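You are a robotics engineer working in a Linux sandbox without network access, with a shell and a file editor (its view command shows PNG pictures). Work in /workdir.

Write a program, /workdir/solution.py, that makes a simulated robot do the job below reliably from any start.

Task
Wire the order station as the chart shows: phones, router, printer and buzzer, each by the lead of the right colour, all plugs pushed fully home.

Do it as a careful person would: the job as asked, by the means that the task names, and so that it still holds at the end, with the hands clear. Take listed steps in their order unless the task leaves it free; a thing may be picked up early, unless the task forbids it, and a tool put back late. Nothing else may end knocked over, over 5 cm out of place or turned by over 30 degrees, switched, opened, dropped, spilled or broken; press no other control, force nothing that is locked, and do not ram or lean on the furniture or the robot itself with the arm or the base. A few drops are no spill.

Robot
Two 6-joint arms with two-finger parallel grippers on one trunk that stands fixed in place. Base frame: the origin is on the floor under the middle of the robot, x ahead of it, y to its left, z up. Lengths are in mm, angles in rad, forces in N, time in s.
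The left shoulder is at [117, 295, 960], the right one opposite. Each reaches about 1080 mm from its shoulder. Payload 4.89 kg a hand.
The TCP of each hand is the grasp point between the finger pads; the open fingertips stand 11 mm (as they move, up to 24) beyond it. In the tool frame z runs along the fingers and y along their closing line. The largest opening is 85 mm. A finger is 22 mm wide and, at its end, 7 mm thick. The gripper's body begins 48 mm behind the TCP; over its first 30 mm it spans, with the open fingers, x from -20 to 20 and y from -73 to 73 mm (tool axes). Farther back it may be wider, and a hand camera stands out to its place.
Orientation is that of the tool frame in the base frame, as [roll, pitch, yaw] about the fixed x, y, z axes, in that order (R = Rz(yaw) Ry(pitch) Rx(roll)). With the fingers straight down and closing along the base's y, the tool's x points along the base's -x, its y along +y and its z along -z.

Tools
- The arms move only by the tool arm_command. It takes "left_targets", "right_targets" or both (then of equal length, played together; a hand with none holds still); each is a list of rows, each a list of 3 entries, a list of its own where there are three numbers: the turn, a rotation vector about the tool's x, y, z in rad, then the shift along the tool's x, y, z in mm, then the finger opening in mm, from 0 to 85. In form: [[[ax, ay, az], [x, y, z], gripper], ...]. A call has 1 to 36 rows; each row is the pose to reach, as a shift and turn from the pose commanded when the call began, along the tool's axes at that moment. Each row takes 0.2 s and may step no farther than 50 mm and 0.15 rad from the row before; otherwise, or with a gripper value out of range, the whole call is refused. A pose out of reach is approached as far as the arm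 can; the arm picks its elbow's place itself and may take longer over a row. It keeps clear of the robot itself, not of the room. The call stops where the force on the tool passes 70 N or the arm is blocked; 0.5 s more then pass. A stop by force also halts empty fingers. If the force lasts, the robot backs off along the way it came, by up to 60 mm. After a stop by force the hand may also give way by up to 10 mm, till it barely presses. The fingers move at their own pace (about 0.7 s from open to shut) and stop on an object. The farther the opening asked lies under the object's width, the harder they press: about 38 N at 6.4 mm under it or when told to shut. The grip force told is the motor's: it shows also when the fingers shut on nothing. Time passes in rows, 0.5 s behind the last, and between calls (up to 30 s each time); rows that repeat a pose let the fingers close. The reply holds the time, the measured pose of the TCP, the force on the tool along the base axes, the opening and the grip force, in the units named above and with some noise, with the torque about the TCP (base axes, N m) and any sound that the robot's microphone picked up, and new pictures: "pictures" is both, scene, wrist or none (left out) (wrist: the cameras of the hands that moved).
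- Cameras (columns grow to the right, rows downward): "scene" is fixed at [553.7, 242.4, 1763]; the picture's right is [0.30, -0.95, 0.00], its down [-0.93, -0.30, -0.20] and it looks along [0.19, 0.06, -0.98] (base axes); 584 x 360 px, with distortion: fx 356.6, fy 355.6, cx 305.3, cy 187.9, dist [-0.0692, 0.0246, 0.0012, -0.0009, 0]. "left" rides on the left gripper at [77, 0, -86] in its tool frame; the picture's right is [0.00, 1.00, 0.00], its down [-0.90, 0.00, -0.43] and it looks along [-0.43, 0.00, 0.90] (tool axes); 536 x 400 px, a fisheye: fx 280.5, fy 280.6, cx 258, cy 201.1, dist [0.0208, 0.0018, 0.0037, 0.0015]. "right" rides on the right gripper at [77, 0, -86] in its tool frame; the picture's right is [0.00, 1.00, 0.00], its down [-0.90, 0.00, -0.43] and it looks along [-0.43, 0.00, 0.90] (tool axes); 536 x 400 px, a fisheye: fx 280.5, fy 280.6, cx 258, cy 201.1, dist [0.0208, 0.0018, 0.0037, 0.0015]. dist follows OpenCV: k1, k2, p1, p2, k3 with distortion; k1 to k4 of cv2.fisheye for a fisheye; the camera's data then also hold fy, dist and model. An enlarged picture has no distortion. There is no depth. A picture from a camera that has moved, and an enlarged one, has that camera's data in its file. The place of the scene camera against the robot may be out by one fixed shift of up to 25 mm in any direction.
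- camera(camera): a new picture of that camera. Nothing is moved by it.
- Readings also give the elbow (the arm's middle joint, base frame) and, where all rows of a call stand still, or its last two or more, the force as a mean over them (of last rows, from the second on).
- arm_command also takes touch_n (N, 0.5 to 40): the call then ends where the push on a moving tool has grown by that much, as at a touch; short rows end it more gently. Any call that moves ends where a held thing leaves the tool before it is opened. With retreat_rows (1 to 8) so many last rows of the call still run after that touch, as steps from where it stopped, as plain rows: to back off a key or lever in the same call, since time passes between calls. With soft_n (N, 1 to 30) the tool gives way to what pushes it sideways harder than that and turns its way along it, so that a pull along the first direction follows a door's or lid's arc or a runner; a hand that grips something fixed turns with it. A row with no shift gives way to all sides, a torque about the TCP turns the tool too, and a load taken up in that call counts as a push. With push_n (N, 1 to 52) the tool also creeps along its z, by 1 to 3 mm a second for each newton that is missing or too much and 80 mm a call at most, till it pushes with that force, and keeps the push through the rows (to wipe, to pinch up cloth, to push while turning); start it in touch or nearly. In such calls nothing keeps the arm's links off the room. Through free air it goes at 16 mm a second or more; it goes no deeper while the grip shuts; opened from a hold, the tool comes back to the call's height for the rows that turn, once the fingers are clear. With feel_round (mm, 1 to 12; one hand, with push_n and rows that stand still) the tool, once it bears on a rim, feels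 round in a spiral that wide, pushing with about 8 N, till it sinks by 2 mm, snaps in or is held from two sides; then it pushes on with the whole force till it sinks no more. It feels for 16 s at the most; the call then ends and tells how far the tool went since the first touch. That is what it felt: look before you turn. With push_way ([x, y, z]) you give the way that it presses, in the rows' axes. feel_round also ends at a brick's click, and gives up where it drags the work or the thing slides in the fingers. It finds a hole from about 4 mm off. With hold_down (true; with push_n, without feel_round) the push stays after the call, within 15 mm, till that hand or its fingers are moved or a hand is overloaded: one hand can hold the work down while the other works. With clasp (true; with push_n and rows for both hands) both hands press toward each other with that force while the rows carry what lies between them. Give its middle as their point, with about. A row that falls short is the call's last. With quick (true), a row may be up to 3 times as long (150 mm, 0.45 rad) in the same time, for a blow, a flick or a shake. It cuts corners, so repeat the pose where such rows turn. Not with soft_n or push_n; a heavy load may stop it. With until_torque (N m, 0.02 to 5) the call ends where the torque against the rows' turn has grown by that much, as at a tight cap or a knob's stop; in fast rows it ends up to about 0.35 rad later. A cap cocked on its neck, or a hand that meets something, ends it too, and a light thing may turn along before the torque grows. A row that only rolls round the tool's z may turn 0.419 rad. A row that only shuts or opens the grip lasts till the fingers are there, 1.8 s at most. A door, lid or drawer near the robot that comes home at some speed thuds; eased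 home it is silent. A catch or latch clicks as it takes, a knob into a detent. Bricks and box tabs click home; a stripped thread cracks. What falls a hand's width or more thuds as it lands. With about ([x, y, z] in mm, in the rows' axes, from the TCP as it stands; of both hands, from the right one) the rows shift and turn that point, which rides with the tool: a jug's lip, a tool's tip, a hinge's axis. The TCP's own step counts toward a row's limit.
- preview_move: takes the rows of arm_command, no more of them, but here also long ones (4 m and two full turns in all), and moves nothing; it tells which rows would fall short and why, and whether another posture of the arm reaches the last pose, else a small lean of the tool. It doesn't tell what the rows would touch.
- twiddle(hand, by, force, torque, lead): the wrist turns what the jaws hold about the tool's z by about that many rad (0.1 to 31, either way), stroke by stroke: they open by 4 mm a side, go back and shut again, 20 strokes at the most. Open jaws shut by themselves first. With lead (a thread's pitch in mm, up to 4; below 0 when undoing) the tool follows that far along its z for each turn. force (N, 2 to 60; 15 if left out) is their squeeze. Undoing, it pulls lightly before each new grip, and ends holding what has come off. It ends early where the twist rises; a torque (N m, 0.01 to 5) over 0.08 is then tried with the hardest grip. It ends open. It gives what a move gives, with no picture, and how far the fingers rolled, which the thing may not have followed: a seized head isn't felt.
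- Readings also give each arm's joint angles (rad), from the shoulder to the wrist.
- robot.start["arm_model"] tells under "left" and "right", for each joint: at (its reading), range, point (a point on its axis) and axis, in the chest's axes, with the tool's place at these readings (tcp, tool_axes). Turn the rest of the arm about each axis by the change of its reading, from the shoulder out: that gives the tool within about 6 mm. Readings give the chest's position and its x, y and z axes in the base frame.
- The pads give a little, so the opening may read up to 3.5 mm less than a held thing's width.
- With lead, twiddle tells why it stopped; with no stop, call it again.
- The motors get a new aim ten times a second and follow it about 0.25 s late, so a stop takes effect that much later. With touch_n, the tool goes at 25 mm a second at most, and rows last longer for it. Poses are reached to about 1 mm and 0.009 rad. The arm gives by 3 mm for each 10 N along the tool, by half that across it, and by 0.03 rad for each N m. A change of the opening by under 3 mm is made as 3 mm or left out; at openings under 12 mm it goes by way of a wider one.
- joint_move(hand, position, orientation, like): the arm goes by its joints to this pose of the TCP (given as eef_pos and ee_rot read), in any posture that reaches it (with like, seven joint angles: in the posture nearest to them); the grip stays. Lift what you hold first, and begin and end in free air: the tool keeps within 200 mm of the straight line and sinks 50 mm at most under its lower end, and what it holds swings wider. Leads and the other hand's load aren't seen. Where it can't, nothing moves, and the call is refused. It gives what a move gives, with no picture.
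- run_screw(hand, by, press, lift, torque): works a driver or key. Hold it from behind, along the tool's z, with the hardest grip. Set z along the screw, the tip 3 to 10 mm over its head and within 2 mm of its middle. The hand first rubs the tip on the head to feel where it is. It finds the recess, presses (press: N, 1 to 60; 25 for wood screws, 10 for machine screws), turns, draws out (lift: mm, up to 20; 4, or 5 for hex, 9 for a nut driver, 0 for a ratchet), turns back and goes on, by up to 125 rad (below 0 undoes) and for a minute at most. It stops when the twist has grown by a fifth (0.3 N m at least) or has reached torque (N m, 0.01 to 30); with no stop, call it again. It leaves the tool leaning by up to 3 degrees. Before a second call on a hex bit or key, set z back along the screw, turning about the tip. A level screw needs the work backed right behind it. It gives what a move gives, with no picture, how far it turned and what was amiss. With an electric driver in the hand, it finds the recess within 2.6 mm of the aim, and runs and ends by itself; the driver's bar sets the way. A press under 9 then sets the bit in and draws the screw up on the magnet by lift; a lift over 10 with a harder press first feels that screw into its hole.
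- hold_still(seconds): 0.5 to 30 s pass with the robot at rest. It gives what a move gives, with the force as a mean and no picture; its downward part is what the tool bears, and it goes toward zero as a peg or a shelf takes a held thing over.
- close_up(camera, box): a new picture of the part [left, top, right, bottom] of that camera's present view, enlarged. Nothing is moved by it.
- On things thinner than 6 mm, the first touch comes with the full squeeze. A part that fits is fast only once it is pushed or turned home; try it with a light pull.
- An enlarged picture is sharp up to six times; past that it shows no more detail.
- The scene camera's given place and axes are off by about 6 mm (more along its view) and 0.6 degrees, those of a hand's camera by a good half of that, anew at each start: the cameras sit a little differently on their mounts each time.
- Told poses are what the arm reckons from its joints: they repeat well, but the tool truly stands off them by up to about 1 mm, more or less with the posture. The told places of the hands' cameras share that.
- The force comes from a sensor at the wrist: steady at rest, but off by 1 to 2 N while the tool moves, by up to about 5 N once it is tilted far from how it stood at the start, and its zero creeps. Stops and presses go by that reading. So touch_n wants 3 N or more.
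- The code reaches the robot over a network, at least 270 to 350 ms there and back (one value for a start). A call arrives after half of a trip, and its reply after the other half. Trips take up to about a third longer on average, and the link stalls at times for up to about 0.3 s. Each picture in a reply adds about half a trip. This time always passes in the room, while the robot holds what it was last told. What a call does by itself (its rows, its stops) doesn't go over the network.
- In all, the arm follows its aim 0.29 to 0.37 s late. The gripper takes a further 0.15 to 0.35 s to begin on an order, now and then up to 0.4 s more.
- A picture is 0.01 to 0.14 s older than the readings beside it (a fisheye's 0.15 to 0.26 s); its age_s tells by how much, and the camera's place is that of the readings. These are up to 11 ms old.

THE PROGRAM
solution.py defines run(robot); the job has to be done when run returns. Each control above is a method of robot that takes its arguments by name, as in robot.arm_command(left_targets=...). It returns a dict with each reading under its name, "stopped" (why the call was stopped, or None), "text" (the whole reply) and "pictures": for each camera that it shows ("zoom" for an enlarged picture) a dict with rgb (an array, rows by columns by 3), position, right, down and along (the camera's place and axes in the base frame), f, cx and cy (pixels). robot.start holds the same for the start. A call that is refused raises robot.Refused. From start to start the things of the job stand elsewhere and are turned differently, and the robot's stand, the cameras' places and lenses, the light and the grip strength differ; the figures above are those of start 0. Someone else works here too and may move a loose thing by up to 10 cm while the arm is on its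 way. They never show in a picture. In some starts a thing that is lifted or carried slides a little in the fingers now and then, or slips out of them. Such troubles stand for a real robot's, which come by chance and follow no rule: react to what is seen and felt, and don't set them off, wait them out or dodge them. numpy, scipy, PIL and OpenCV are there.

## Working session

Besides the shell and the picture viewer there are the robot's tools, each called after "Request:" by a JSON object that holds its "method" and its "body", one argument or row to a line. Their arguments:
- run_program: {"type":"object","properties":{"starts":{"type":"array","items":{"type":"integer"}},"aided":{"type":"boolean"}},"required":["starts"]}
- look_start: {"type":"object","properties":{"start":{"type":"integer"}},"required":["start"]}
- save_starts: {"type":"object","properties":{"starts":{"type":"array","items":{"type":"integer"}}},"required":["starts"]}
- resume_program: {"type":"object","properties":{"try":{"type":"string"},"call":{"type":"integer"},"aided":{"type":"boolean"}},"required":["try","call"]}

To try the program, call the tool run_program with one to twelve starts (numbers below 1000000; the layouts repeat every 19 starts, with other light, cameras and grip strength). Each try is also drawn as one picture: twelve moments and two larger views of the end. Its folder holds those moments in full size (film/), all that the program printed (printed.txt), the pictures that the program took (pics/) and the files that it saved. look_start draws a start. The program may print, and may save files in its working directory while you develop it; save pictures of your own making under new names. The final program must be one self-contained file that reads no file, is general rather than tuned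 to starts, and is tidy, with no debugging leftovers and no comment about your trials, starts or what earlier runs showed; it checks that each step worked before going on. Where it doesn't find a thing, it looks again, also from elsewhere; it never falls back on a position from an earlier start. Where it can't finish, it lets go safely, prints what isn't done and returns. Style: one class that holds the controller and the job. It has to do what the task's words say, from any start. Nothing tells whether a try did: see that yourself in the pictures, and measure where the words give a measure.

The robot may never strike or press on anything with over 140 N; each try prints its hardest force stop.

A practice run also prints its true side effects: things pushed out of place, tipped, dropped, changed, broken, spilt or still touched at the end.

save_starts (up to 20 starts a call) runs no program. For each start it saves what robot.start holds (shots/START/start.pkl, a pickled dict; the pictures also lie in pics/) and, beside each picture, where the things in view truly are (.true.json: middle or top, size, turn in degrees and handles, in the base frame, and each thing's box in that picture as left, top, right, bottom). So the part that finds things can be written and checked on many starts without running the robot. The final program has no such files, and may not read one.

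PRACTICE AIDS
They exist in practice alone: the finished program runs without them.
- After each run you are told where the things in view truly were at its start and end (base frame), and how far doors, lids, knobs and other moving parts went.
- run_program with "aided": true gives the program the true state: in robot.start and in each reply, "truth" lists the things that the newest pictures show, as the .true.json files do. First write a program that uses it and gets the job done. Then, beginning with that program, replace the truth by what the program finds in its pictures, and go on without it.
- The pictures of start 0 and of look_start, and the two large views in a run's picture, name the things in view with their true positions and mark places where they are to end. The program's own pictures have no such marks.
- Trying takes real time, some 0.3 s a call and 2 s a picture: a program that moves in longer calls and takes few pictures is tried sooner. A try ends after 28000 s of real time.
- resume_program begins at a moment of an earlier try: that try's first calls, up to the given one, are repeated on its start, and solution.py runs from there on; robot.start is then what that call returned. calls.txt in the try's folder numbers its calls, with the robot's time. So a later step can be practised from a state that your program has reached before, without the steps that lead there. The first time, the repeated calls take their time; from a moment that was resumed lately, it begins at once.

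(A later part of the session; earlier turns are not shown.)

```bash
cd /workdir && cat src/f_job*
```

```text
    # ---- Finding plugs

    def overview(self, y, x=-105.0):
        """Looks over a stretch of the counter and notes the loose plugs on it; gives the view and these plugs."""
        middle = np.array([x, y, 0.0])
        hand = next((hand for hand in self.workers() if self.from_above(hand, middle, 360, 1.31) is not None), None)
        if hand is None or not self.use(hand):
            return None, []
        self.travel(self.from_above(hand, middle, 360, 1.31), opening=85, rest=2)
        view, plugs = self.look(middle, 165), []
        for colour, ends in CHART.items():
            kinds = sorted({SOCKETS[name][0] for name in ends if name not in self.seated})
            for spot, yaw in spot_plugs(view, colour, middle, 175) if kinds else ():
                if not any(np.hypot(*(spot - socket_place(name)[:2] - [4, 0])) < 22 for name in ends if name in self.seated):
                    plugs.append(read_plug([view], colour, kinds, spot, yaw))
        plugs = [plug for plug in plugs if plug.fit > 0.42]
        self.loose = plugs + [old for old in self.loose if abs(old.place - middle).max() > 140
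                              and all(np.linalg.norm(old.place - plug.place) > 12 for plug in plugs)]
        return view, plugs

    def find(self, colour, shift):
        """The loose plugs of a lead, each with the view that shows it; shift moves the search along the row."""
        ends = [name for name in CHART[colour] if name not in self.seated]
        known = [plug.place[1] for plug in self.loose if plug.colour == colour]
        near = np.clip(np.mean(known or [SOCKETS[name][1] for name in ends]) + shift, -400, 440)
        places = sorted(np.unique(np.clip(np.arange(-4, 5) * 220 + near, -400, 440)), key=lambda y: abs(y - near - 1))
        found = []
        for place in [(y,) for y in places] + [(440, 40)]:
            view, plugs = self.overview(*place)
            found += [(plug, view) for plug in plugs if plug.colour == colour
                      and all(np.linalg.norm(plug.place - other.place) > 12 for other, _ in found)]
            if len(found) >= len(ends):
                break
        return sorted(found, key=lambda item: -item[0].fit)[:len(ends)]

    def inspect(self, rough, view):
        """A plug's place from a close look down on it, or None if it isn't there; and the views that show it."""
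        pose = self.from_above(self.hand, rough.place, 215)
        if pose is None:
            return rough, [view]
        self.travel(pose, rest=2)
        close = self.look(rough.place, 58)
        plug = read_plug([close], rough.colour, [rough.kind], rough.place[:2], rough.angles[0])
        note("  seen", say(plug)) #D
        return plug if plug.fit > 0.45 else None, [close, view]

    # ---- Taking a plug and laying it down

    def grasp_options(self, plug, views, exact):
        """Ways to take a plug, with no regard to the devices; exact asks for those fit for plugging it in."""
        (width, height), (yaw, roll, pitch) = plug.size, plug.angles
        crowded = crowding(views, plug)
        turns = (0,) if exact else (0, np.pi)
        tilts = (0.2, 0.32, 0.08, 0.45, 0.55) if exact else (0.0, 0.2, -0.2, 0.45, -0.45, 0.65)
        shifts = (-3, -7, 0) if exact else (0, -8, 7, 13, -14)
        for play in (5.0, 3.0):
            points = hand_points(width + 2 * play)
            ways = []
            for turn, tilt, lean in itertools.product(turns, tilts, (0, 0.12, -0.12, 0.22, -0.22)):
                angles = [yaw + turn, lean + np.cos(turn) * np.clip(roll, -0.25, 0.25), tilt + np.cos(turn) * pitch]
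                axes = tool_axes([0, 0, 0, *angles])
                cost = 3 * abs(lean) + 2 * abs(tilt - tilts[0]) + 0.3 * bool(turn) + (5 - play) / 5
                ways.append((cost, angles, axes[:, 2] / -axes[2, 2], (points @ axes[2]).min(), abs(lean) * width / 2))
            for shift, raised in itertools.product(shifts, (0, 3.2)):
                middle = plug.place + shift * plug.axes[:, 0]
                landings = sorted((25 * crowded(shift + slide, play, raised) + abs(shift - shifts[0]) / 12 + bool(slide)
                                   * (0.3 + abs(slide - 8) / 40 + 6 * crowded(shift, play, raised, 12)), slide)
                                  for slide in (0, 10, 20, 30, -12, -24))
                for (cost, angles, down, lowest, higher), (extra, slide) in itertools.product(ways, landings[:3]):
                    tips = max(middle[2] - height / 2 + 2.0, 0.3 + raised - lowest)
                    covered = height / 2 + middle[2] - tips - higher
                    if covered >= (3.7 if exact else 3.2):
                        pose = np.r_[middle + down * (middle[2] - tips), angles]
                        yield Grasp(cost + extra + max(7 - covered, 0) / 3, self.hand, pose,
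                                    pose + np.r_[slide * heading(yaw), 0, 0, 0], width + 2 * play)

    def best_grasp(self, plug, views, name=None, hands=None):
        """The best way to take a plug, with a name for that socket; None if there is none."""
        best, points, blocked = None, {}, set()
        for grasp in sorted(self.grasp_options(plug, views, name is not None), key=lambda grasp: grasp.cost):
            if best and grasp.cost >= best.cost:
                break
            if grasp.opening not in points:
                points[grasp.opening] = hand_points(grasp.opening)
            key = (grasp.opening, *grasp.pose)
            if key in blocked or self.room(grasp.pose, points[grasp.opening]) < 2.0:
                blocked.add(key)
                continue
            poses = [back_off(pose, distance) for pose in (grasp.pose, grasp.landing) for distance in (0, 20, 46)]
            room = min(self.room(pose, points[grasp.opening]) for pose in poses)
            if name:
                home = holding(squared(in_hand(plug, grasp.pose)), socket_place(name) + [KINDS[plug.kind]["pin"][0], 0, 0])
                room = min(room, self.room(home, points[grasp.opening]) + 1.5)
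                poses.append(home + [12, 0, 0, 0, 0, 0])
            tried = sum(abs(old - grasp.landing)[:3].max() < 4 and abs(wrap(old - grasp.landing)[3:]).max() < 0.15
                        for old in self.failed)
            for hand in (hands or self.workers()) if room >= 2.0 else ():
                spare = min(self.spare_reach(hand, pose) for pose in poses)
                cost = grasp.cost + max(6 - room, 0) / 5 + max(30 - spare, 0) / 25 + 1.5 * tried + 1.5 * (hand != self.hand)
                if spare > 8 and (best is None or cost < best.cost):
                    best = replace(grasp, cost=cost, hand=hand)
        note("  grasp for", name, best and (round(best.cost, 2), best.hand, best.pose.round(2), round(np.linalg.norm(best.landing - best.pose)), best.opening)) #D
        return best

    def take(self, plug, views, grasp, name=None):
        """Grips a plug and lifts it; gives it as the hand has it, or None with the hand open and clear."""
        if not self.use(grasp.hand):
            return None
        self.travel(back_off(grasp.landing, 46), opening=grasp.opening, rest=2)
        close = self.look(plug.place, 34)
        plug = place_lying(close, plug)
        note("  hover", say(plug)) #D
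        grasp = self.best_grasp(plug, views + [close], name, [self.hand]) if plug.fit > 0.4 else None
        if grasp is None:
            self.failed.append(self.pose() + np.r_[46 * tool_axes(self.pose())[:, 2], 0, 0, 0])
            return None
        self.move(back_off(grasp.landing, 46), opening=grasp.opening, stride=15)
        before = self.force()
        stopped = self.move(grasp.landing, grasp.pose, stride=5, rest=1, touch_n=7)
        short = self.pose() - grasp.pose
        note("  down", bool(stopped), short[:3].round(1), (self.force() - before).round(1)) #D
        if stopped and short[2] < 2.5:
            stopped = self.move(self.pose() + UP, grasp.pose + (short[2] + 1) * UP, stride=5, rest=1, touch_n=7)
        if not stopped:
            self.move(opening=0, rest=1)
            held = squared(in_hand(plug, self.pose()))
            note("  grip", self.gap(), plug.size[0], self.reply[self.hand + "_finger_force"], (self.force() - before).round(1)) #D
            jammed = np.linalg.norm(self.force() - before) > 10   # a cable is caught under a finger
            if not jammed and -2.0 < self.gap() - plug.size[0] < 1.4 + 3 * abs(grasp.pose[4]):
                self.move(back_off(self.pose(), 40), stride=12)
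                if self.has(held):
                    self.loose = [old for old in self.loose if np.linalg.norm(old.place - plug.place) > 12]
                    return held
            self.move(opening=grasp.opening, rest=1)
        self.failed.append(grasp.landing)
        self.move(back_off(self.pose(), 50), stride=15)
        return None

    def has(self, held):
        return self.gap() > held.size[0] - 2.5

    def lay_down(self, held, spots, roll=0.0):
        """Puts a held plug flat on the first of the spots that the hand can get at, and draws the hand away."""
        opening, yaw = held.size[0] + 8, np.clip(in_room(held, self.pose()).angles[0], -2.1, 2.1)
        points = hand_points(opening)
        for spot, turned in itertools.product(spots[:200:5], (yaw, yaw / 2, 0)):
            tip = np.r_[spot[:2], held.size[1] / 2] + heading(turned) * np.linalg.norm(held.tip - held.place)
            pose = holding(held, tip, turned, roll)
            pose[2] = max(pose[2] + 0.5, 1.0 - (points @ tool_axes(pose)[2]).min())
            if self.room(pose, points) > 6 and self.spare_reach(self.hand, pose) > 20:
                break
        else:
            pose = self.pose() - max(in_room(held, self.pose()).place[2] - held.size[1], 0) * UP
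        note("  lay", pose.round(2)) #D
        self.travel(back_off(pose, 45), stride=25, rest=0)
        if self.has(held):
            self.move(pose, stride=5, rest=1, touch_n=5)
        self.loose.append(in_room(held, self.pose()))
        self.let_go(held.size[0])

    def let_go(self, width):
        """Opens the fingers round a thing of that width and draws them away."""
        self.move(opening=width + 8, rest=1)
        self.move(back_off(self.pose(), 45), stride=15)

    # ---- Getting a plug out of an awkward place

    def free_hand(self, poses, points, margin):
        """The first hand that can take all these poses with the given points clear of the devices, or None."""
        if all(self.room(pose, points) > margin for pose in poses):
            return next((hand for hand in self.workers() if min(self.spare_reach(hand, pose) for pose in poses) > 10), None)
        return None

    def lift_aside(self, plug, views, spots):
        """Picks a plug up in any way and lays it flat on one of the spots; False if it can't be gripped."""
        grasp = self.best_grasp(plug, views)
        held = grasp and self.take(plug, views, grasp)
        if held:
            self.lay_down(held, spots, 0.9 * (-1) ** self.moved[plug.colour] * plug.on_side)
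        return bool(grasp)

    def slide_aside(self, plug, views, spots):
        """Slides a plug to one of the spots under the tips of the shut fingers; False if they can't get at it."""
        yaw, shut, opened = plug.angles[0], hand_points(0), hand_points(plug.size[0] + 10)
        goal = next((spot for spot in spots[:400] if self.free_hand([np.r_[spot[:2], 3, yaw, 0, 0.2]], opened, 8)), None)
        if goal is None:
            return False
        way = np.r_[goal - plug.place, 0, 0, 0] * (1 + 6 / np.linalg.norm(goal - plug.place))   # the lead springs back a little
        depth = min(plug.size[0] / max(abs(np.sin(yaw)), 0.1), HOUSING)
        for shift, tilt in ((6, 0.1), (6, 0.25), (0, 0.1), (0, 0.25), (6, 0.4), (0, 0.4), (-7, 0.15), (-7, 0.3), (-11, 0.3)):
            pose = np.r_[plug.place + [shift, 0, plug.size[1] / 2 + min(11, shift + depth / 2) * np.tan(tilt)], 0, 0, tilt]
            hand = self.free_hand([back_off(pose, 45), back_off(pose, 20)] + [pose + k * way for k in np.arange(0, 1.1, 0.2)], shut, 1.5)
            if hand and self.use(hand):
                self.travel(back_off(pose, 45), opening=0, rest=0)
                self.move(back_off(pose, 6), stride=8, rest=1)
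                touched = self.move(pose - 4 * UP, stride=1, touch_n=3)
                note("  slide", shift, tilt, "to", goal.round(), bool(touched), (self.pose() - pose)[:3].round(1)) #D
                if touched:
                    self.move(rest=3, push_n=PUSH[0])
                    note("  pressed", self.force().round(1)) #D
                    self.move(self.pose() + way, stride=PUSH[1], rest=1, push_n=PUSH[0])
                    note("  slid", (self.pose() - pose - way)[:3].round(1), self.force().round(1), self.reply["stopped"]) #D
                self.move(back_off(self.pose(), 45), stride=15)
                return True
        return False

    def take_cable(self, plug, view):
        """Grips a plug's cable at the nearest clear place; gives the way and the length from there to the plug, or None."""
        points, options = hand_points(18), []
        beside = grid(np.arange(-12, 13, 3), (-16, -12, -8, 8, 12, 16), CABLE / 2).reshape(1, -1, 3)
        for i, (x, y, yaw) in list(enumerate(trace(view, plug)))[3:]:
            taken = sample(view["paints"], project(view, [x, y, 0] + beside @ rot("z", yaw).T), OTHER, smooth=False) != TABLE
            for turn, tilt in itertools.product((0, np.pi), (0, 0.15)):
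                pose = np.array([x, y, 0.4 + 11 * tilt, yaw + turn, 0, tilt])
                tried = sum(np.linalg.norm((old - pose)[:2]) < 12 for old in self.failed)
                cost = i / 10 + 30 * taken.mean() + 4 * tilt + 0.2 * abs(wrap(pose[3])) + 3 * tried
                options.append((cost, pose, yaw + np.pi, 5 * i + BOOT + HOUSING / 2))
        for cost, pose, yaw, length in sorted(options, key=lambda option: option[0]):
            hand = cost < 10 and self.free_hand([back_off(pose, d) for d in (0, 20, 46)], points, 3)
            if hand and self.use(hand):
                break
        else:
            return None
        self.travel(back_off(pose, 46), opening=18, rest=2)
        sideways = np.arange(-12, 12.5)
        lines = grid(np.arange(-10, 11), sideways, CABLE / 2)[:, :, 0].transpose(1, 0, 2) @ rot("z", pose[3]).T + [*pose[:2], 0]
        share = np.convolve(paint_along(self.look(pose[:3], 30), plug.colour, lines), np.ones(5) / 5, "same")
        pose[:3] += sideways[(share - abs(sideways) / 100).argmax()] * heading(pose[3] + np.pi / 2)
        note("  cable", length, round(cost, 1), pose.round(2), sideways[share.argmax()], round(share.max(), 2)) #D
        if share.max() > 0.25 and self.room(pose, points) > 1.5:
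            self.move(back_off(pose, 46), stride=15)
            if self.move(pose, stride=4, rest=1, touch_n=5):
                self.move(self.pose() + 0.5 * UP)
            self.move(opening=0, rest=1)
            note("  pinch", self.gap(), (self.pose() - pose)[:3].round(1)) #D
< truncated lines 237-240 >
...10)
        return None

    def tug_aside(self, plug, views, spots):
        """Lifts a plug by its cable and lays it along the row on one of the spots; False if the cable can't be gripped."""
        grip = self.take_cable(plug, views[-1])
        if grip is None:
            return False
        (yaw, length), here = grip, self.pose()
        side, (x, y, _) = np.copysign(1, np.sin(yaw)), next((spot for spot in spots if spot[0] < -90), (-120, here[1], 0))
        angles, height = [here[3] + wrap(side * np.pi / 2 - yaw), 0, 0], length + 20
        low = np.r_[x, np.clip(y - side * length, -420, 460), 7, angles]
        for pose in (back_off(here, 15), np.r_[min(here[0], x), here[1], height, here[3:]],
                     np.r_[x, y - side * 0.5 * length, height, angles], low):
            if self.spare_reach(self.hand, pose) > 10 and self.room(pose, hand_points(18)) > 1.5:
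                stopped = self.move(pose, stride=5, touch_n=5)
                note("  draw", pose.round(1), bool(stopped), self.pose()[:3].round(), self.gap()) #D
        self.let_go(10)
        return True

    def ease(self, plug, views, keep_off=(0, 0)):
        """Moves a plug to a handier place, outside a stretch of the row; False if there is no way to."""
        spots = better_spots(views[-1], plug)
        spots = spots[(spots[:, 1] < keep_off[0]) | (spots[:, 1] > keep_off[1])]
        means = [self.slide_aside, self.slide_aside, self.tug_aside, self.lift_aside]
        if plug.on_side:
            means = [self.lift_aside, self.lift_aside, self.tug_aside, self.slide_aside]
        first = self.moved[plug.colour] % len(means)
        self.moved[plug.colour] += 1
        return any(mean(plug, views, spots) for mean in dict.fromkeys(means[first:] + means[:first]))

    # ---- Plugging in

    def must_cross(self, colour, y, to):
        """Whether a plug has to pass over other, wired leads on its way to the right."""
        return any(to < SOCKETS[name][1] < y for name in self.seated if name not in CHART[colour])

    def swing(self, held, name, y, yaw=0.0):
        """Raises a held plug high over a place in the row, which draws its lead out from under others, and on to a socket."""
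        goal = holding(held, socket_place(name) + [-65, 0, 68])
        for height, y in itertools.product((370, 320, 260, 200), (y, min(y, 300))):
            top = np.r_[-95, min(y, 440), height, goal[3:] + [yaw, 0, 0]]
            if self.spare_reach(self.hand, top) > 15:
                span = 0.65 * (top[1] - goal[1])
                over = np.r_[-95, top[1] - span, np.sqrt(max(height ** 2 - span ** 2, 130 ** 2)), top[3:]]
                note("  high", top[:3].round(), over[:3].round()) #D
                self.move(back_off(self.pose(), 60 * (self.pose()[2] < 100)), top, over, goal, stride=30)
                return

    def check_grip(self, held):
        """A held plug as the camera now shows it; None where it has gone."""
        if not self.has(held):
            return None
        guess = in_room(held, self.pose())
        view = self.look(guess.place - 3 * guess.axes[:, 0], 32)
        plug = fit_plug([view], guess, (2, 1, 0.6, 0.12, 0.03, 0.008))
        if plug.fit < 0.5:
            plug = max(plug, fit_plug([view], guess, (5, 1, 3, 0.15, 0.2, 0.008), 7.0), key=lambda plug: plug.fit)
        note("  held", say(plug), "moved", (plug.place - guess.place).round(1), np.degrees(plug.angles - guess.angles).round(1)) #D
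        return in_hand(plug, self.pose()) if plug.fit > 0.25 else held

    def press(self, held, aim, force):
        """Pushes a held plug along a socket's axis with a force; gives how deep its tip went and if it clicked."""
        stopped = self.move(holding(held, aim + [KINDS[held.kind]["pin"][0] + 14, 0, 0]), stride=1.5, touch_n=force)
        clicked = "snap" in self.reply["text"]
        if not stopped:
            self.move(self.pose(), rest=1)
        note("  press", force, bool(stopped), clicked, (in_room(held, self.pose()).tip - aim).round(1), self.force().round(1)) #D
        return in_room(held, self.pose()).tip[0], clicked

    def plug_in(self, held, name):
        """Pushes a held plug home in a socket and lets go; False if it slips, or won't go in and is laid down."""
        hole, length = socket_place(name), KINDS[held.kind]["pin"][0]
        if self.has(held):
            self.travel(holding(held, hole + [-65, 0, 18]), stride=25, rest=2)
        held = self.check_grip(held)
        if held is None:
            return False
        self.move(holding(held, hole + [-35, 0, 0]), holding(held, hole + [-19, 0, 0]), stride=12, rest=2)
        hole = find_holes(self.look(hole, 16), [name], 3, 0.5).get(name, hole)
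        note("  hole", name, (hole - socket_place(name)).round(2)) #D
        offsets = [(0, 0), (0, -1.3), (0, 1.3), (1.2, 0), (-1.2, 0)]
        for count in range(len(offsets)):
            aim = hole + [0, *offsets[count]]
            self.move(holding(held, aim - [3, 0, 0]), stride=8, rest=2)
            depth, clicked = self.press(held, aim, 24)
            if clicked and self.has(held):
                depth, _ = self.press(held, aim, 16)
                if depth > length - 3:
                    self.let_go(held.size[0])
                    self.seated.add(name)
                    self.moved[held.colour] = 0
                    return True
            if count == 0 and 0.9 < abs(depth - 0.7) < 5:
                # The front stopped the tip off its reckoned place: the plug sits elsewhere along the line of sight.
                offsets.insert(1, (0, np.clip(0.7 - depth, -3.5, 3.5)))
            self.move(holding(held, aim - [22, 0, 0]), stride=4, rest=2)
            held = self.check_grip(held)
            if held is None:
                return False
        wish = np.array([-120, hole[1], 0])
        self.move(holding(held, hole + [-60, 0, 10]), holding(held, hole + [-50, 0, 110]), stride=25, rest=2)
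        self.lay_down(held, free_spots(self.look(wish, 110), wish, 50))
        return False

    def take_seated(self, plug):
        """Grips a plug that sits in a socket; gives it as the hand has it, or None with the hand open and clear."""
        pose = np.r_[plug.place - [5, 0, plug.size[1] / 2 - 2], 0, 0, 0.25]
        self.travel(back_off(pose, 45), opening=plug.size[0] + 12, rest=2)
        if not self.move(pose, stride=5, rest=1, touch_n=7):
            self.move(opening=0, rest=1)
            held = squared(in_hand(plug, self.pose()))
            note("  regrip", self.gap(), self.force().round(1)) #D
            if self.has(held):
                return held
        self.let_go(plug.size[0])
        return None

    def push_again(self, plug, name):
        """Takes a plug that stands out of its socket and pushes it home."""
        held = self.take_seated(replace(plug, place=socket_place(name) * [0, 1, 1] + plug.place * [1, 0, 0], axes=np.eye(3)))
        if held:
            if self.press(held, socket_place(name), 24)[1]:
                self.press(held, socket_place(name), 16)
            self.let_go(held.size[0])

    def lay_anew(self, colour):
        """Unplugs a half wired lead, hoists it, lays its other end on the open counter and plugs it in again."""
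        name = next((name for name in CHART[colour] if name in self.seated), None)
        held = name and self.take_seated(seated_plug(colour, name))
        if not held:
            return False
        stopped = self.move(self.pose() - [30, 0, 0, 0, 0, 0], stride=2, touch_n=35)
        note("  unplug", bool(stopped), self.pose().round(1), self.gap(), self.reply["text"][-60:].replace("\n", " ")) #D
        if stopped or not self.has(held):
            self.let_go(held.size[0])
            return False
        self.seated.remove(name)
        y, side = SOCKETS[name][1], 1 if SOCKETS[name][1] < 140 else -1
        tops = [np.r_[-100, y + side * along, height, -side * yaw, 0, tilt] for height in (540, 490, 440)
                for along in (350, 290) for yaw in (1.3, 0.8, 0.3) for tilt in (0.3, 0.7, 1.1)]
        top = next((top for top in tops if self.spare_reach(self.hand, top) > 15), tops[-1])
        note("  hoist", top) #D
        self.move(self.pose() + [-20, 0, 70, 0, 0, 0], top, stride=20, rest=10)
        self.swing(held, name, top[1] - side * 110, -side * 1.2)
        self.plug_in(held, name)
        return True

    # ---- The job

    def next_ends(self, colour, found):
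        """The loose plugs of a lead with their views and sockets, in the order that leaves the lead uncrossed."""
        ends = [name for name in CHART[colour] if name not in self.seated]
        if len(found) < 2:
            return [(plug, view, next(name for name in ends if SOCKETS[name][0] == plug.kind)) for plug, view in found]
        (a, _), (b, _) = found
        if SOCKETS[ends[0]][0] != SOCKETS[ends[1]][0]:
            if a.kind == b.kind:
                return self.next_ends(colour, found[:1])
            swap = a.kind != SOCKETS[ends[0]][0]
        else:
            swap = np.cross(a.axes[:, 0] + b.axes[:, 0], a.place - b.place)[2] + 0.2 * (a.place - b.place)[1] > 0
        right, left = found[::-1] if swap else found
        pairs = [(*right, ends[0]), (*left, ends[1])]
        return pairs[::-1] if SOCKETS[ends[1]][1] > right[0].place[1] + 40 else pairs

    def clear_before(self, name, colour):
        """Moves another lead's plug from under a socket; False if none is in the way that can be moved."""
        y = SOCKETS[name][1]

        def in_the_way(plugs):
            return [plug for plug in plugs if plug.colour != colour and self.moved[plug.colour] < 4
                    and plug.place[0] > -72 and abs(plug.place[1] - y) < 34]

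        if in_the_way(self.loose):
            view, plugs = self.overview(y + 40)
            for rough in in_the_way(plugs):
                note("  in the way", rough.colour, say(rough)) #D
                plug, views = self.inspect(rough, view)
                if plug and self.ease(plug, views, (y - 45, y + 45)):
                    return True
        return False

    def secure(self, rough, view, y):
        """Draws a lead's other plug away along the row where the slack could pull it off the counter."""
        if rough.place[0] > -170 or rough.place[1] > y + 310 or self.moved[rough.colour] > 1:
            return False
        note("  secure", say(rough)) #D
        plug, views = self.inspect(rough, view)
        return bool(plug) and self.ease(plug, views, (-np.inf, min(y + 335, plug.place[1] + 80)))

    def work_on(self, rough, view, name, others):
        """Plugs one end in, or else makes that easier; False if neither works."""
        colour, y = rough.colour, SOCKETS[name][1]
        if self.clear_before(name, colour) or \
                self.must_cross(colour, rough.place[1], y) and any(self.secure(*other, y) for other in others):
            return True
        plug, views = self.inspect(rough, view)
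        if plug is None:
            return False
        grasp = None if plug.on_side else self.best_grasp(plug, views, name)
        if (grasp is None or grasp.cost > 1.5 + self.moved[colour]) and self.ease(plug, views):
            return True
        held = grasp and self.take(plug, views, grasp, name)
        if held:
            ends = [SOCKETS[end][1] for end in CHART[colour] if end in self.seated] + [other.place[1] for other, _ in others]
            if self.must_cross(colour, plug.place[1], y):
                self.swing(held, name, (ends + [plug.place[1]])[0] + 20)
            return self.plug_in(held, name)
        return bool(grasp)

    def wire(self, colour):
        """Works on one lead until both its ends are in or it makes no headway."""
        idle = 0
        for _ in range(12):
            if self.seated.issuperset(CHART[colour]) or idle > 2:
                return
            found = self.find(colour, 70 * (idle % 2))
            note(colour, round(self.reply["time_s"]), [say(plug) for plug, _ in found]) #D
            if not any(self.work_on(plug, view, name, [other for other in found if other[0] is not plug])
                       for plug, view, name in self.next_ends(colour, found)):
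                idle += 1
            if (idle == 2 or self.moved[colour] > 4) and self.lay_anew(colour):
                idle = 0

    def review(self):
        """Looks at all plugs that were pushed in; drops the missing from the list and gives those that stand out."""
        seen = {}
        for y in (-270, -30, 240):
            view, _ = self.overview(y)
            for colour, name in ((colour, name) for colour, ends in CHART.items() for name in ends):
                if view and name in self.seated and abs(SOCKETS[name][1] - y) < 125:
                    guess = seated_plug(colour, name)
                    fits = [fit_plug([view], guess.shifted(np.array([out, 0, 0, 0, 0, 0])), (4, 1.5, 0.3, 0.03, 0.03, 0.15), 4.0)
                            for out in (0, -7)]
                    seen[name] = max(fits + [seen.get(name, guess)], key=lambda plug: plug.fit)
        note("review", [(name, (plug.place - socket_place(name) + [14, 0, 0]).round(1)[:2].tolist(), round(plug.fit, 2)) for name, plug in seen.items()]) #D
        self.seated -= {name for name, plug in seen.items() if plug.fit < 0.2}
        seen = {name: plug for name, plug in seen.items() if name in self.seated}
        usual = np.median([plug.place[0] for plug in seen.values()] + [-HOUSING / 2])
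        return {name: plug for name, plug in seen.items() if plug.place[0] < usual - 2.4}

    def begin(self):
        """Finds the station and surveys it, looking again from the hand's new place if need be."""
        views = [view_of(picture) for picture in self.robot.start["pictures"].values()]
        for _ in range(3):
            place, _ = locate_station(views)
            self.station = {hand: place.copy() for hand in self.hands}
            charger = np.r_[socket_place("charger 2"), 0, 0, 0.25]
            if self.use(max(self.workers(), key=lambda hand: self.spare_reach(hand, charger))):
                return True
            self.travel(np.array([-200.0, 0, 300, 0, 0, 0]), rest=2)
            views = [view_of(self.robot.camera(camera=name)["pictures"][name]) for name in ("scene", self.hand)]
        return False

    def run(self):
        """Does the job and gives the sockets that are left without a plug fully home."""
        if not self.begin():
            return list(SOCKETS)
        for y in (300, 20):
            self.overview(y)
        for rounds_left in (3, 2, 1, 0):
            for colour in CHART:
                self.wire(colour)
            standing_out = self.review()
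            if not standing_out and len(self.seated) == len(SOCKETS):
                break
            for name, plug in standing_out.items() if rounds_left else ():
                self.push_again(plug, name)
        self.park()
        return [name for name in SOCKETS if name not in self.seated or name in standing_out]
```

```bash
cd /workdir && cat src/e_class*; sed -n 232,243p src/f_job.py
```

```text
UP = np.array([0, 0, 1.0, 0, 0, 0])
UPRIGHT = np.diag([-1.0, 1.0, -1.0])   # the tool's axes with the fingers straight down


def pose_of(place, axes):
    """The pose of fingertips at a place, with the given tool axes."""
    return np.r_[place, Rotation.from_matrix(axes @ UPRIGHT).as_euler("ZXY") * [1, 1, -1]]


def back_off(pose, distance):
    """A pose drawn back along the fingers."""
    return pose - np.r_[distance * tool_axes(pose)[:, 2], 0, 0, 0]


def in_hand(plug, pose):
    """A plug of the station's frame as the hand at a pose has it."""
    axes = tool_axes(pose)
    return replace(plug, place=(plug.place - pose[:3]) @ axes, axes=axes.T @ plug.axes)


def in_room(held, pose):
    """A held plug in the station's frame, with the hand at a pose."""
    axes = tool_axes(pose)
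    return replace(held, place=pose[:3] + axes @ held.place, axes=axes @ held.axes)


def holding(held, tip, yaw=0.0, roll=0.0):
    """The pose that brings a held plug's tip to a place, level and pointing along yaw."""
    axes = rot("ZX", [yaw, roll]) @ held.axes.T
    return pose_of(tip - axes @ held.tip, axes)


def squared(held):
    """A held plug as the shut pads set it: midway between them, in line with them and rolled halfway flat."""
    along = held.axes[:, 0] * [1, 0, 1] / np.hypot(held.axes[0, 0], held.axes[2, 0])
    across = held.axes[:, 1] + [0, np.sign(held.axes[1, 1]), 0]
    across -= along * (across @ along)
    across /= np.linalg.norm(across)
    return replace(held, place=held.place * [1, 0, 1], axes=np.stack([along, across, np.cross(along, across)], 1))


@dataclass
class Grasp:
    """A way to take a plug: the fingers come down at landing, slide along the plug and shut at pose."""
    cost: float
    hand: str
    pose: np.ndarray
    landing: np.ndarray
    opening: float


class Wiring:
    """Moves the hands, looks with their cameras and wires the station."""

    def __init__(self, robot):
        self.robot = robot
        self.reply = robot.start
        self.hands = ("left", "right")
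        self.aim = {hand: self.reading(hand) for hand in self.hands}
        self.opening = {hand: 85.0 for hand in self.hands}
        self.station = {}
        self.mount_error = {hand: np.zeros(6) for hand in self.hands}
        self.lens, self.arm = {}, {}
        for hand in self.hands:
            place, axes = self.reading(hand)
            view = view_of(robot.start["pictures"][hand])
            self.lens[hand] = dict(view, position=(view["position"] - place) @ axes, axes=view["axes"] @ axes)
            self.arm[hand] = self.arm_measures(robot.start, hand)
        self.hand = None          # the hand at work; the other one is parked
        self.sightings = {}       # for each surveyed hand, the sockets that its camera saw
        self.seated = set()       # the sockets that hold their plugs
        self.loose = []           # the loose plugs, as they were seen last
        self.failed = []          # poses at which a grasp did not work
        self.moved = dict.fromkeys(CHART, 0)   # for each colour, how often a plug was moved aside

    # ---- Frames and reach

    @staticmethod
    def arm_measures(start, hand):
        """The arm's base point, its sideways offset and the lengths of its links."""
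        model = start["arm_model"][hand]
        point, across = np.array(model["point"]), np.array(model["axis"][1])
        flat = point - np.outer(point @ across, across)
        tool = np.array(model["axis"][6])
        wrist = point[6] + tool * ((point[5] - point[6]) @ tool)
        return dict(base=start["chest position"] + point[0] @ np.array(start["chest axes"]),
                    offset=(wrist - point[0]) @ across, tool=np.linalg.norm(wrist - model["tcp"]),
                    wrist=np.linalg.norm(wrist - point[5]),
                    span=np.linalg.norm(flat[3] - flat[1]) + np.linalg.norm(flat[4] - flat[3]))

    def reading(self, hand):
        """The measured place and axes of the TCP in the base frame."""
        return np.array(self.reply[hand + "_eef_pos"], float), rot("xyz", self.reply[hand + "_ee_rot"])

    def to_base(self, hand, pose):
        station = self.station[hand]
        turn, axes = rot("z", station[3]), tool_axes(pose)
        return station[:3] + turn @ (pose[:3] - FINGERTIP * axes[:, 2]), turn @ axes

    def to_pose(self, hand, place, axes):
        station = self.station[hand]
        turn = rot("z", -station[3])
        return pose_of(turn @ (place + FINGERTIP * axes[:, 2] - station[:3]), turn @ axes)

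    def pose(self):
        return self.to_pose(self.hand, *self.reading(self.hand))

    def force(self):
        return rot("z", -self.station[self.hand][3]) @ self.reply[self.hand + "_force"]

    def gap(self):
        return self.reply[self.hand + "_opening"]

    def posture(self, hand, pose):
        """How much reach the arm has to spare at a pose, and the way the arm then points."""
        arm = self.arm[hand]
        place, axes = self.to_base(hand, pose)
        wrist = place - arm["tool"] * axes[:, 2] - arm["base"]
        way = np.arctan2(wrist[1], wrist[0]) - np.arcsin(np.clip(arm["offset"] / np.hypot(*wrist[:2]), -1, 1))
        link = np.cross(axes[:, 2], heading(way + np.pi / 2))
        wrist = wrist - arm["wrist"] * link / np.linalg.norm(link)
        distance = np.hypot(wrist @ heading(way), wrist[2])
        return min(arm["span"] - distance, distance - 150), way - self.station[hand][3]

    def spare_reach(self, hand, pose):
        spare, way = self.posture(hand, pose)
        return spare if abs(wrap(pose[3] - way)) < 2.85 else -100.0

    def obstacles(self, but=None):
        """The devices, the surrounds and the seated plugs as boxes."""
        return DEVICES + SURROUNDS + [(socket_place(name) - [HOUSING + BOOT, 8.5, 6], socket_place(name) + [0, 8.5, 6])
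                                      for name in self.seated if name != but]

    def room(self, pose, points, but=None):
        """How far the hand's points stay from all obstacles at a pose."""
        return clearance(pose[:3] + points @ tool_axes(pose).T, self.obstacles(but))

    # ---- Moving

    def send(self, targets, **options):
        """Plays TCP targets of the base frame as the rows of one call; tells why it stopped, if it did."""
        hand = self.hand
        place, axes = self.aim[hand]
        rows = [[Rotation.from_matrix(axes.T @ turn).as_rotvec().tolist(), ((to - place) @ axes).tolist(),
                 float(self.opening[hand])] for to, turn in targets]
        self.reply = self.robot.arm_command(**{hand + "_targets": rows}, **options)
        still = len(rows) > 2 and np.allclose(targets[-3][0], targets[-1][0]) and np.allclose(targets[-3][1], targets[-1][1])
        settled = still and np.linalg.norm(self.reply[hand + "_force"]) < 4
        fell_short = self.reply["stopped"] or "commanded pose" in self.reply["text"]
        if self.reply["stopped"] and "touch" not in str(self.reply["stopped"]): note("STOPPED", self.reply["stopped"], options, self.pose().round(1), self.force().round(1)) #D
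        if "pop" in self.reply["text"]: note("STOPPED pop", self.pose().round()) #D
        if fell_short and "touch_n" not in options: note("  SHORT", self.reply["stopped"], self.pose().round(2), self.reply["text"][:200].replace("\n", " ")) #D
        self.aim[hand] = self.reading(hand) if fell_short or settled else targets[-1]
        return self.reply["stopped"]

    def steps(self, poses, stride):
        """Poses in small steps from the hand's aim through the given ones, within the wrist's range."""
        path = [self.to_pose(self.hand, *self.aim[self.hand])] + [np.array(pose, float) for pose in poses]
        for pose in path:
            way = self.posture(self.hand, pose)[1]
            pose[3] = way + wrap(pose[3] - way)
        out = []
        for a, b in zip(path, path[1:]):
            turn = np.linalg.norm((b - a)[3:])
            count = max(1, int(np.ceil(max((np.linalg.norm((b - a)[:3]) + FINGERTIP * turn) / stride, turn / 0.13))))
            out += [a + (b - a) * k / count for k in range(1, count + 1)]
        return out

    def move(self, *poses, stride=45.0, opening=None, rest=0, **options):
        """Moves through poses, then rests for some rows; tells why it stopped, if it did."""
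        if opening is not None:
            self.opening[self.hand] = opening
        path = self.steps(poses, stride) if poses else [self.to_pose(self.hand, *self.aim[self.hand])]
        path += [path[-1]] * rest
        for part in np.array_split(path, -(-len(path) // (22 if np.ptp(np.array(path)[:, 3]) > 2.6 else 36))):
            stopped = self.send([self.to_base(self.hand, pose) for pose in part], **options)
            if stopped:
                return stopped
        return None

    def travel(self, goal, opening=None, stride=45.0, rest=1):
        """Goes to a pose by a way that stays over the leads and clear of the devices."""
        here, routes = self.pose(), []
        points = hand_points(max(self.gap(), opening or 0))
        for back, height in ((0, 60), (-90, 60), (-120, 90), (-120, 150), (-150, 230)):
            over = [np.r_[min(pose[0], back or pose[0]), pose[1], max(pose[2], height), pose[3:]] for pose in (here, goal)]
            route = [np.r_[here[:2], over[0][2:]], *over, np.r_[goal[:2], over[1][2:]], goal]
            route = [b for a, b in zip([here] + route, route) if abs(a - b).max() > 0.01] or [goal]
            routes.append((min(self.room(pose, points) for pose in self.steps(route, 20)), route))
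            if routes[-1][0] > min(10, self.room(here, points) - 0.5, self.room(goal, points) - 0.5):
                break
        return self.move(*max(routes, key=lambda route: route[0])[1], stride=stride, opening=opening, rest=rest)

    def park(self):
        """Takes the hand up and back, between its own shoulder and the counter."""
        yaw = self.station[self.hand][3]
        place = self.arm[self.hand]["base"] + 390 * heading(yaw) + [0, 0, 150]
        home = self.to_pose(self.hand, place, rot("z", yaw) @ UPRIGHT)
        if np.linalg.norm(self.pose()[:3] - home[:3]) > 20:
            self.travel(home, rest=0)

    def workers(self):
        """The hands that have some of the station on their own side, the one at work first."""
        def inward(hand):
            side = np.sign(self.arm[hand]["base"][1])
            return min(-side * self.to_base(hand, np.r_[socket_place(name), 0, 0, 0])[0][1] for name in SOCKETS)

        return sorted((hand for hand in self.hands if inward(hand) < 150), key=lambda hand: hand != self.hand)

    def use(self, hand):
        """Makes a hand the one at work; False if it has yet to survey the station and fails to."""
        if hand != self.hand:
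            self.hand = self.hands[1 - self.hands.index(hand)]
            self.park()
            self.hand = hand
        return hand in self.sightings or self.survey()

    # ---- Looking

    @staticmethod
    def corrected(view, mount_error, station):
        """A view of the base frame with its camera's mount corrected, in the station's frame."""
        turn = rot("z", station[3])
        position = view["position"] + mount_error[:3] @ view["axes"]
        axes = Rotation.from_rotvec(mount_error[3:]).as_matrix().T @ view["axes"]
        return dict(view, position=(position - station[:3]) @ turn, axes=axes @ turn, raw=view)

    def look(self, middle, radius):
        """An enlarged picture of what lies within radius of a point."""
        hand, lens = self.hand, self.lens[self.hand]
        place, axes = self.reading(hand)
        camera = dict(lens, position=place + axes @ lens["position"], axes=lens["axes"] @ axes.T)
        camera = self.corrected(camera, self.mount_error[hand], self.station[hand])
        rows, columns = camera["rgb"].shape[:2]
        half = camera["f"] * np.arctan(radius / np.linalg.norm(middle - camera["position"]))
        centre = np.clip(project(camera, middle), half / 2, [columns - half / 2, rows - half / 2])
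        box = np.clip([*(centre - half), *(centre + half)], 0, [columns, rows] * 2)
        picture = self.robot.close_up(camera=hand, box=[int(round(v)) for v in box])["pictures"]["zoom"]
        view = self.corrected(view_of(picture), self.mount_error[hand], self.station[hand])
        view.update(pose=self.pose(), opening=self.gap(), paints=paints(view["rgb"]))
        return dict(view, fingers=hand_mask(view))

    def vantage(self, hand, target, distance, ways, margin=12.0):
        """The first pose that is free and within reach, of those that look at a target in the given ways.

        A way is the yaw along which the camera looks, the slope by which it looks down, and the hand's tilt.
        """
        points = hand_points(85)
        for (yaw, slope, tilt), extra in itertools.product(ways, (0, 20, 40, 70)):
            pose = np.array([0, 0, 0, yaw, 0, tilt], float)
            camera = target + (distance + extra) * (np.array([0, 0, np.sin(slope)]) - np.cos(slope) * heading(yaw))
            pose[:3] = camera - tool_axes(pose) @ (self.lens[hand]["position"] - [0, 0, FINGERTIP])
            if self.spare_reach(hand, pose) > 12 and self.room(pose, points) > margin and pose[2] > 30:
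                return pose
        return None

    def from_above(self, hand, target, distance, slope=1.5):
        """A pose to look down on a target from, as steeply as the arm's reach allows."""
        way = self.posture(hand, np.r_[target, 0, 0, 0])[1]
        return self.vantage(hand, target, distance, [(yaw, slope - lean, lean + 1.5 - slope)
                                                     for lean in (0, 0.15, 0.3, 0.45) for yaw in (0, way)])

    def fit_station(self):
        """Fits the station's place and the camera's mount to all that the hand has seen and felt."""
        hand, record = self.hand, self.sightings[self.hand]

        def misses(x):
            out = [(x[:4] - record["rough"]) / [15, 15, 15, 0.02], x[4:] / [3, 3, 3, 0.005, 0.005, 0.005],
                   (x[2] - np.array(record["counter"])) / 0.05]
            for raw, name, pixel in record["holes"]:
                view = self.corrected(raw, x[4:], x[:4])
                scale = np.linalg.norm(socket_place(name) - view["position"]) / view["f"]
                out.append((project(view, socket_place(name)) - pixel) * scale / 0.3)
            return np.concatenate(out)

        fit = least_squares(misses, np.r_[self.station[hand], self.mount_error[hand]], loss="soft_l1",
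                            x_scale=[1, 1, 1, .002, 1, 1, 1, .005, .005, .005])
        self.station[hand], self.mount_error[hand] = fit.x[:4], fit.x[4:]
        return 0.3 * np.sqrt(np.mean(fit.fun[10:] ** 2)) if record["holes"] else np.inf

    def survey(self):
        """Finds the station's exact place from its sockets and the counter's height by touch; False if it can't."""
        hand, row = self.hand, list(SOCKETS)
        search = 10 if self.sightings else 30
        record = self.sightings[hand] = dict(rough=self.station[hand].copy(), holes=[], counter=[])
        spare = [self.spare_reach(hand, np.r_[socket_place(name) - [70, 0, 0], 0, 0, 0.25]) for name in row]
        first = next((i for i in (3, 6, 8) if min(spare[i:i + 2]) > 30), 9)
        group, pair = row[first:first + (4 if first == 3 else 3)], row[first:first + 2]
        within = [name for name, reach in zip(row, spare) if reach > 0] or pair
        sights = [(group, 260, (0, 0.7, 0.25), search), (group, 230, (0.7, 0.65, 0.25), search * 0.8),
                  (pair, 170, (-0.7, 0.55, 0.2), 7), (pair, 160, (0, 0.35, 0.5), 4), (pair, 170, (0, 0.8, -0.1), 4),
                  (within[:1], 190, (0, 0.55, 0.3), 6), (within[-1:], 190, (0, 0.55, 0.3), 6)]
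        for count, (names, distance, way, search) in enumerate(sights):
            middle = np.mean([socket_place(name) for name in names], 0)
            pose = self.vantage(hand, middle, distance, [way, (way[0] / 2, way[1], way[2] + 0.15)], min(search + 8, 29))
            if pose is not None:
                self.travel(pose, opening=85, rest=2)
                view = self.look(middle, abs(socket_place(names[0]) - middle)[1] + search + 14)
                found = find_holes(view, names, search, 1 + search / 8)
                record["holes"] += [(view["raw"], name, project(view, place)) for name, place in found.items()]
            error = self.fit_station()
            note("  sight", count, pose is not None, len(record["holes"]), round(error, 2)) #D
            if error > 0.8 or len(record["holes"]) < min(2 * count + 2, 8):
                self.station[hand], self.mount_error[hand] = self.sightings.pop(hand)["rough"], np.zeros(6)
                return False
        middle = np.array([-110, SOCKETS[pair[0]][1], 0.0])
        self.travel(self.from_above(hand, middle, 350, 1.33), rest=2)
        spot = free_spots(self.look(middle, 165), middle, 90)[0]
        self.travel(np.r_[spot[:2], 14, 0, 0, 0], opening=20, rest=2)
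        if self.move(np.r_[spot[:2], -6, 0, 0, 0], stride=1.0, touch_n=4) and self.pose()[2] < 3.5:
            record["counter"].append(self.station[hand][2] + self.pose()[2])
        note("  touch", self.pose().round(2), record["counter"]) #D
        self.move(self.pose() + 60 * UP)
        self.fit_station()
        note("survey", hand, round(self.fit_station(), 2), self.station[hand].round(3), self.mount_error[hand].round(3)) #D
        if len(self.sightings) == 1:
            self.station = {other: self.station[hand].copy() for other in self.hands}
        return True
            self.move(back_off(pose, 46), stride=15)
            if self.move(pose, stride=4, rest=1, touch_n=5):
                self.move(self.pose() + 0.5 * UP)
            self.move(opening=0, rest=1)
            note("  pinch", self.gap(), (self.pose() - pose)[:3].round(1)) #D
            if 0.6 < self.gap() < CABLE + 2.5:
                return yaw, length
        self.failed.append(pose)
        self.let_go(10)
        return None

    def tug_aside(self, plug, views, spots):
```

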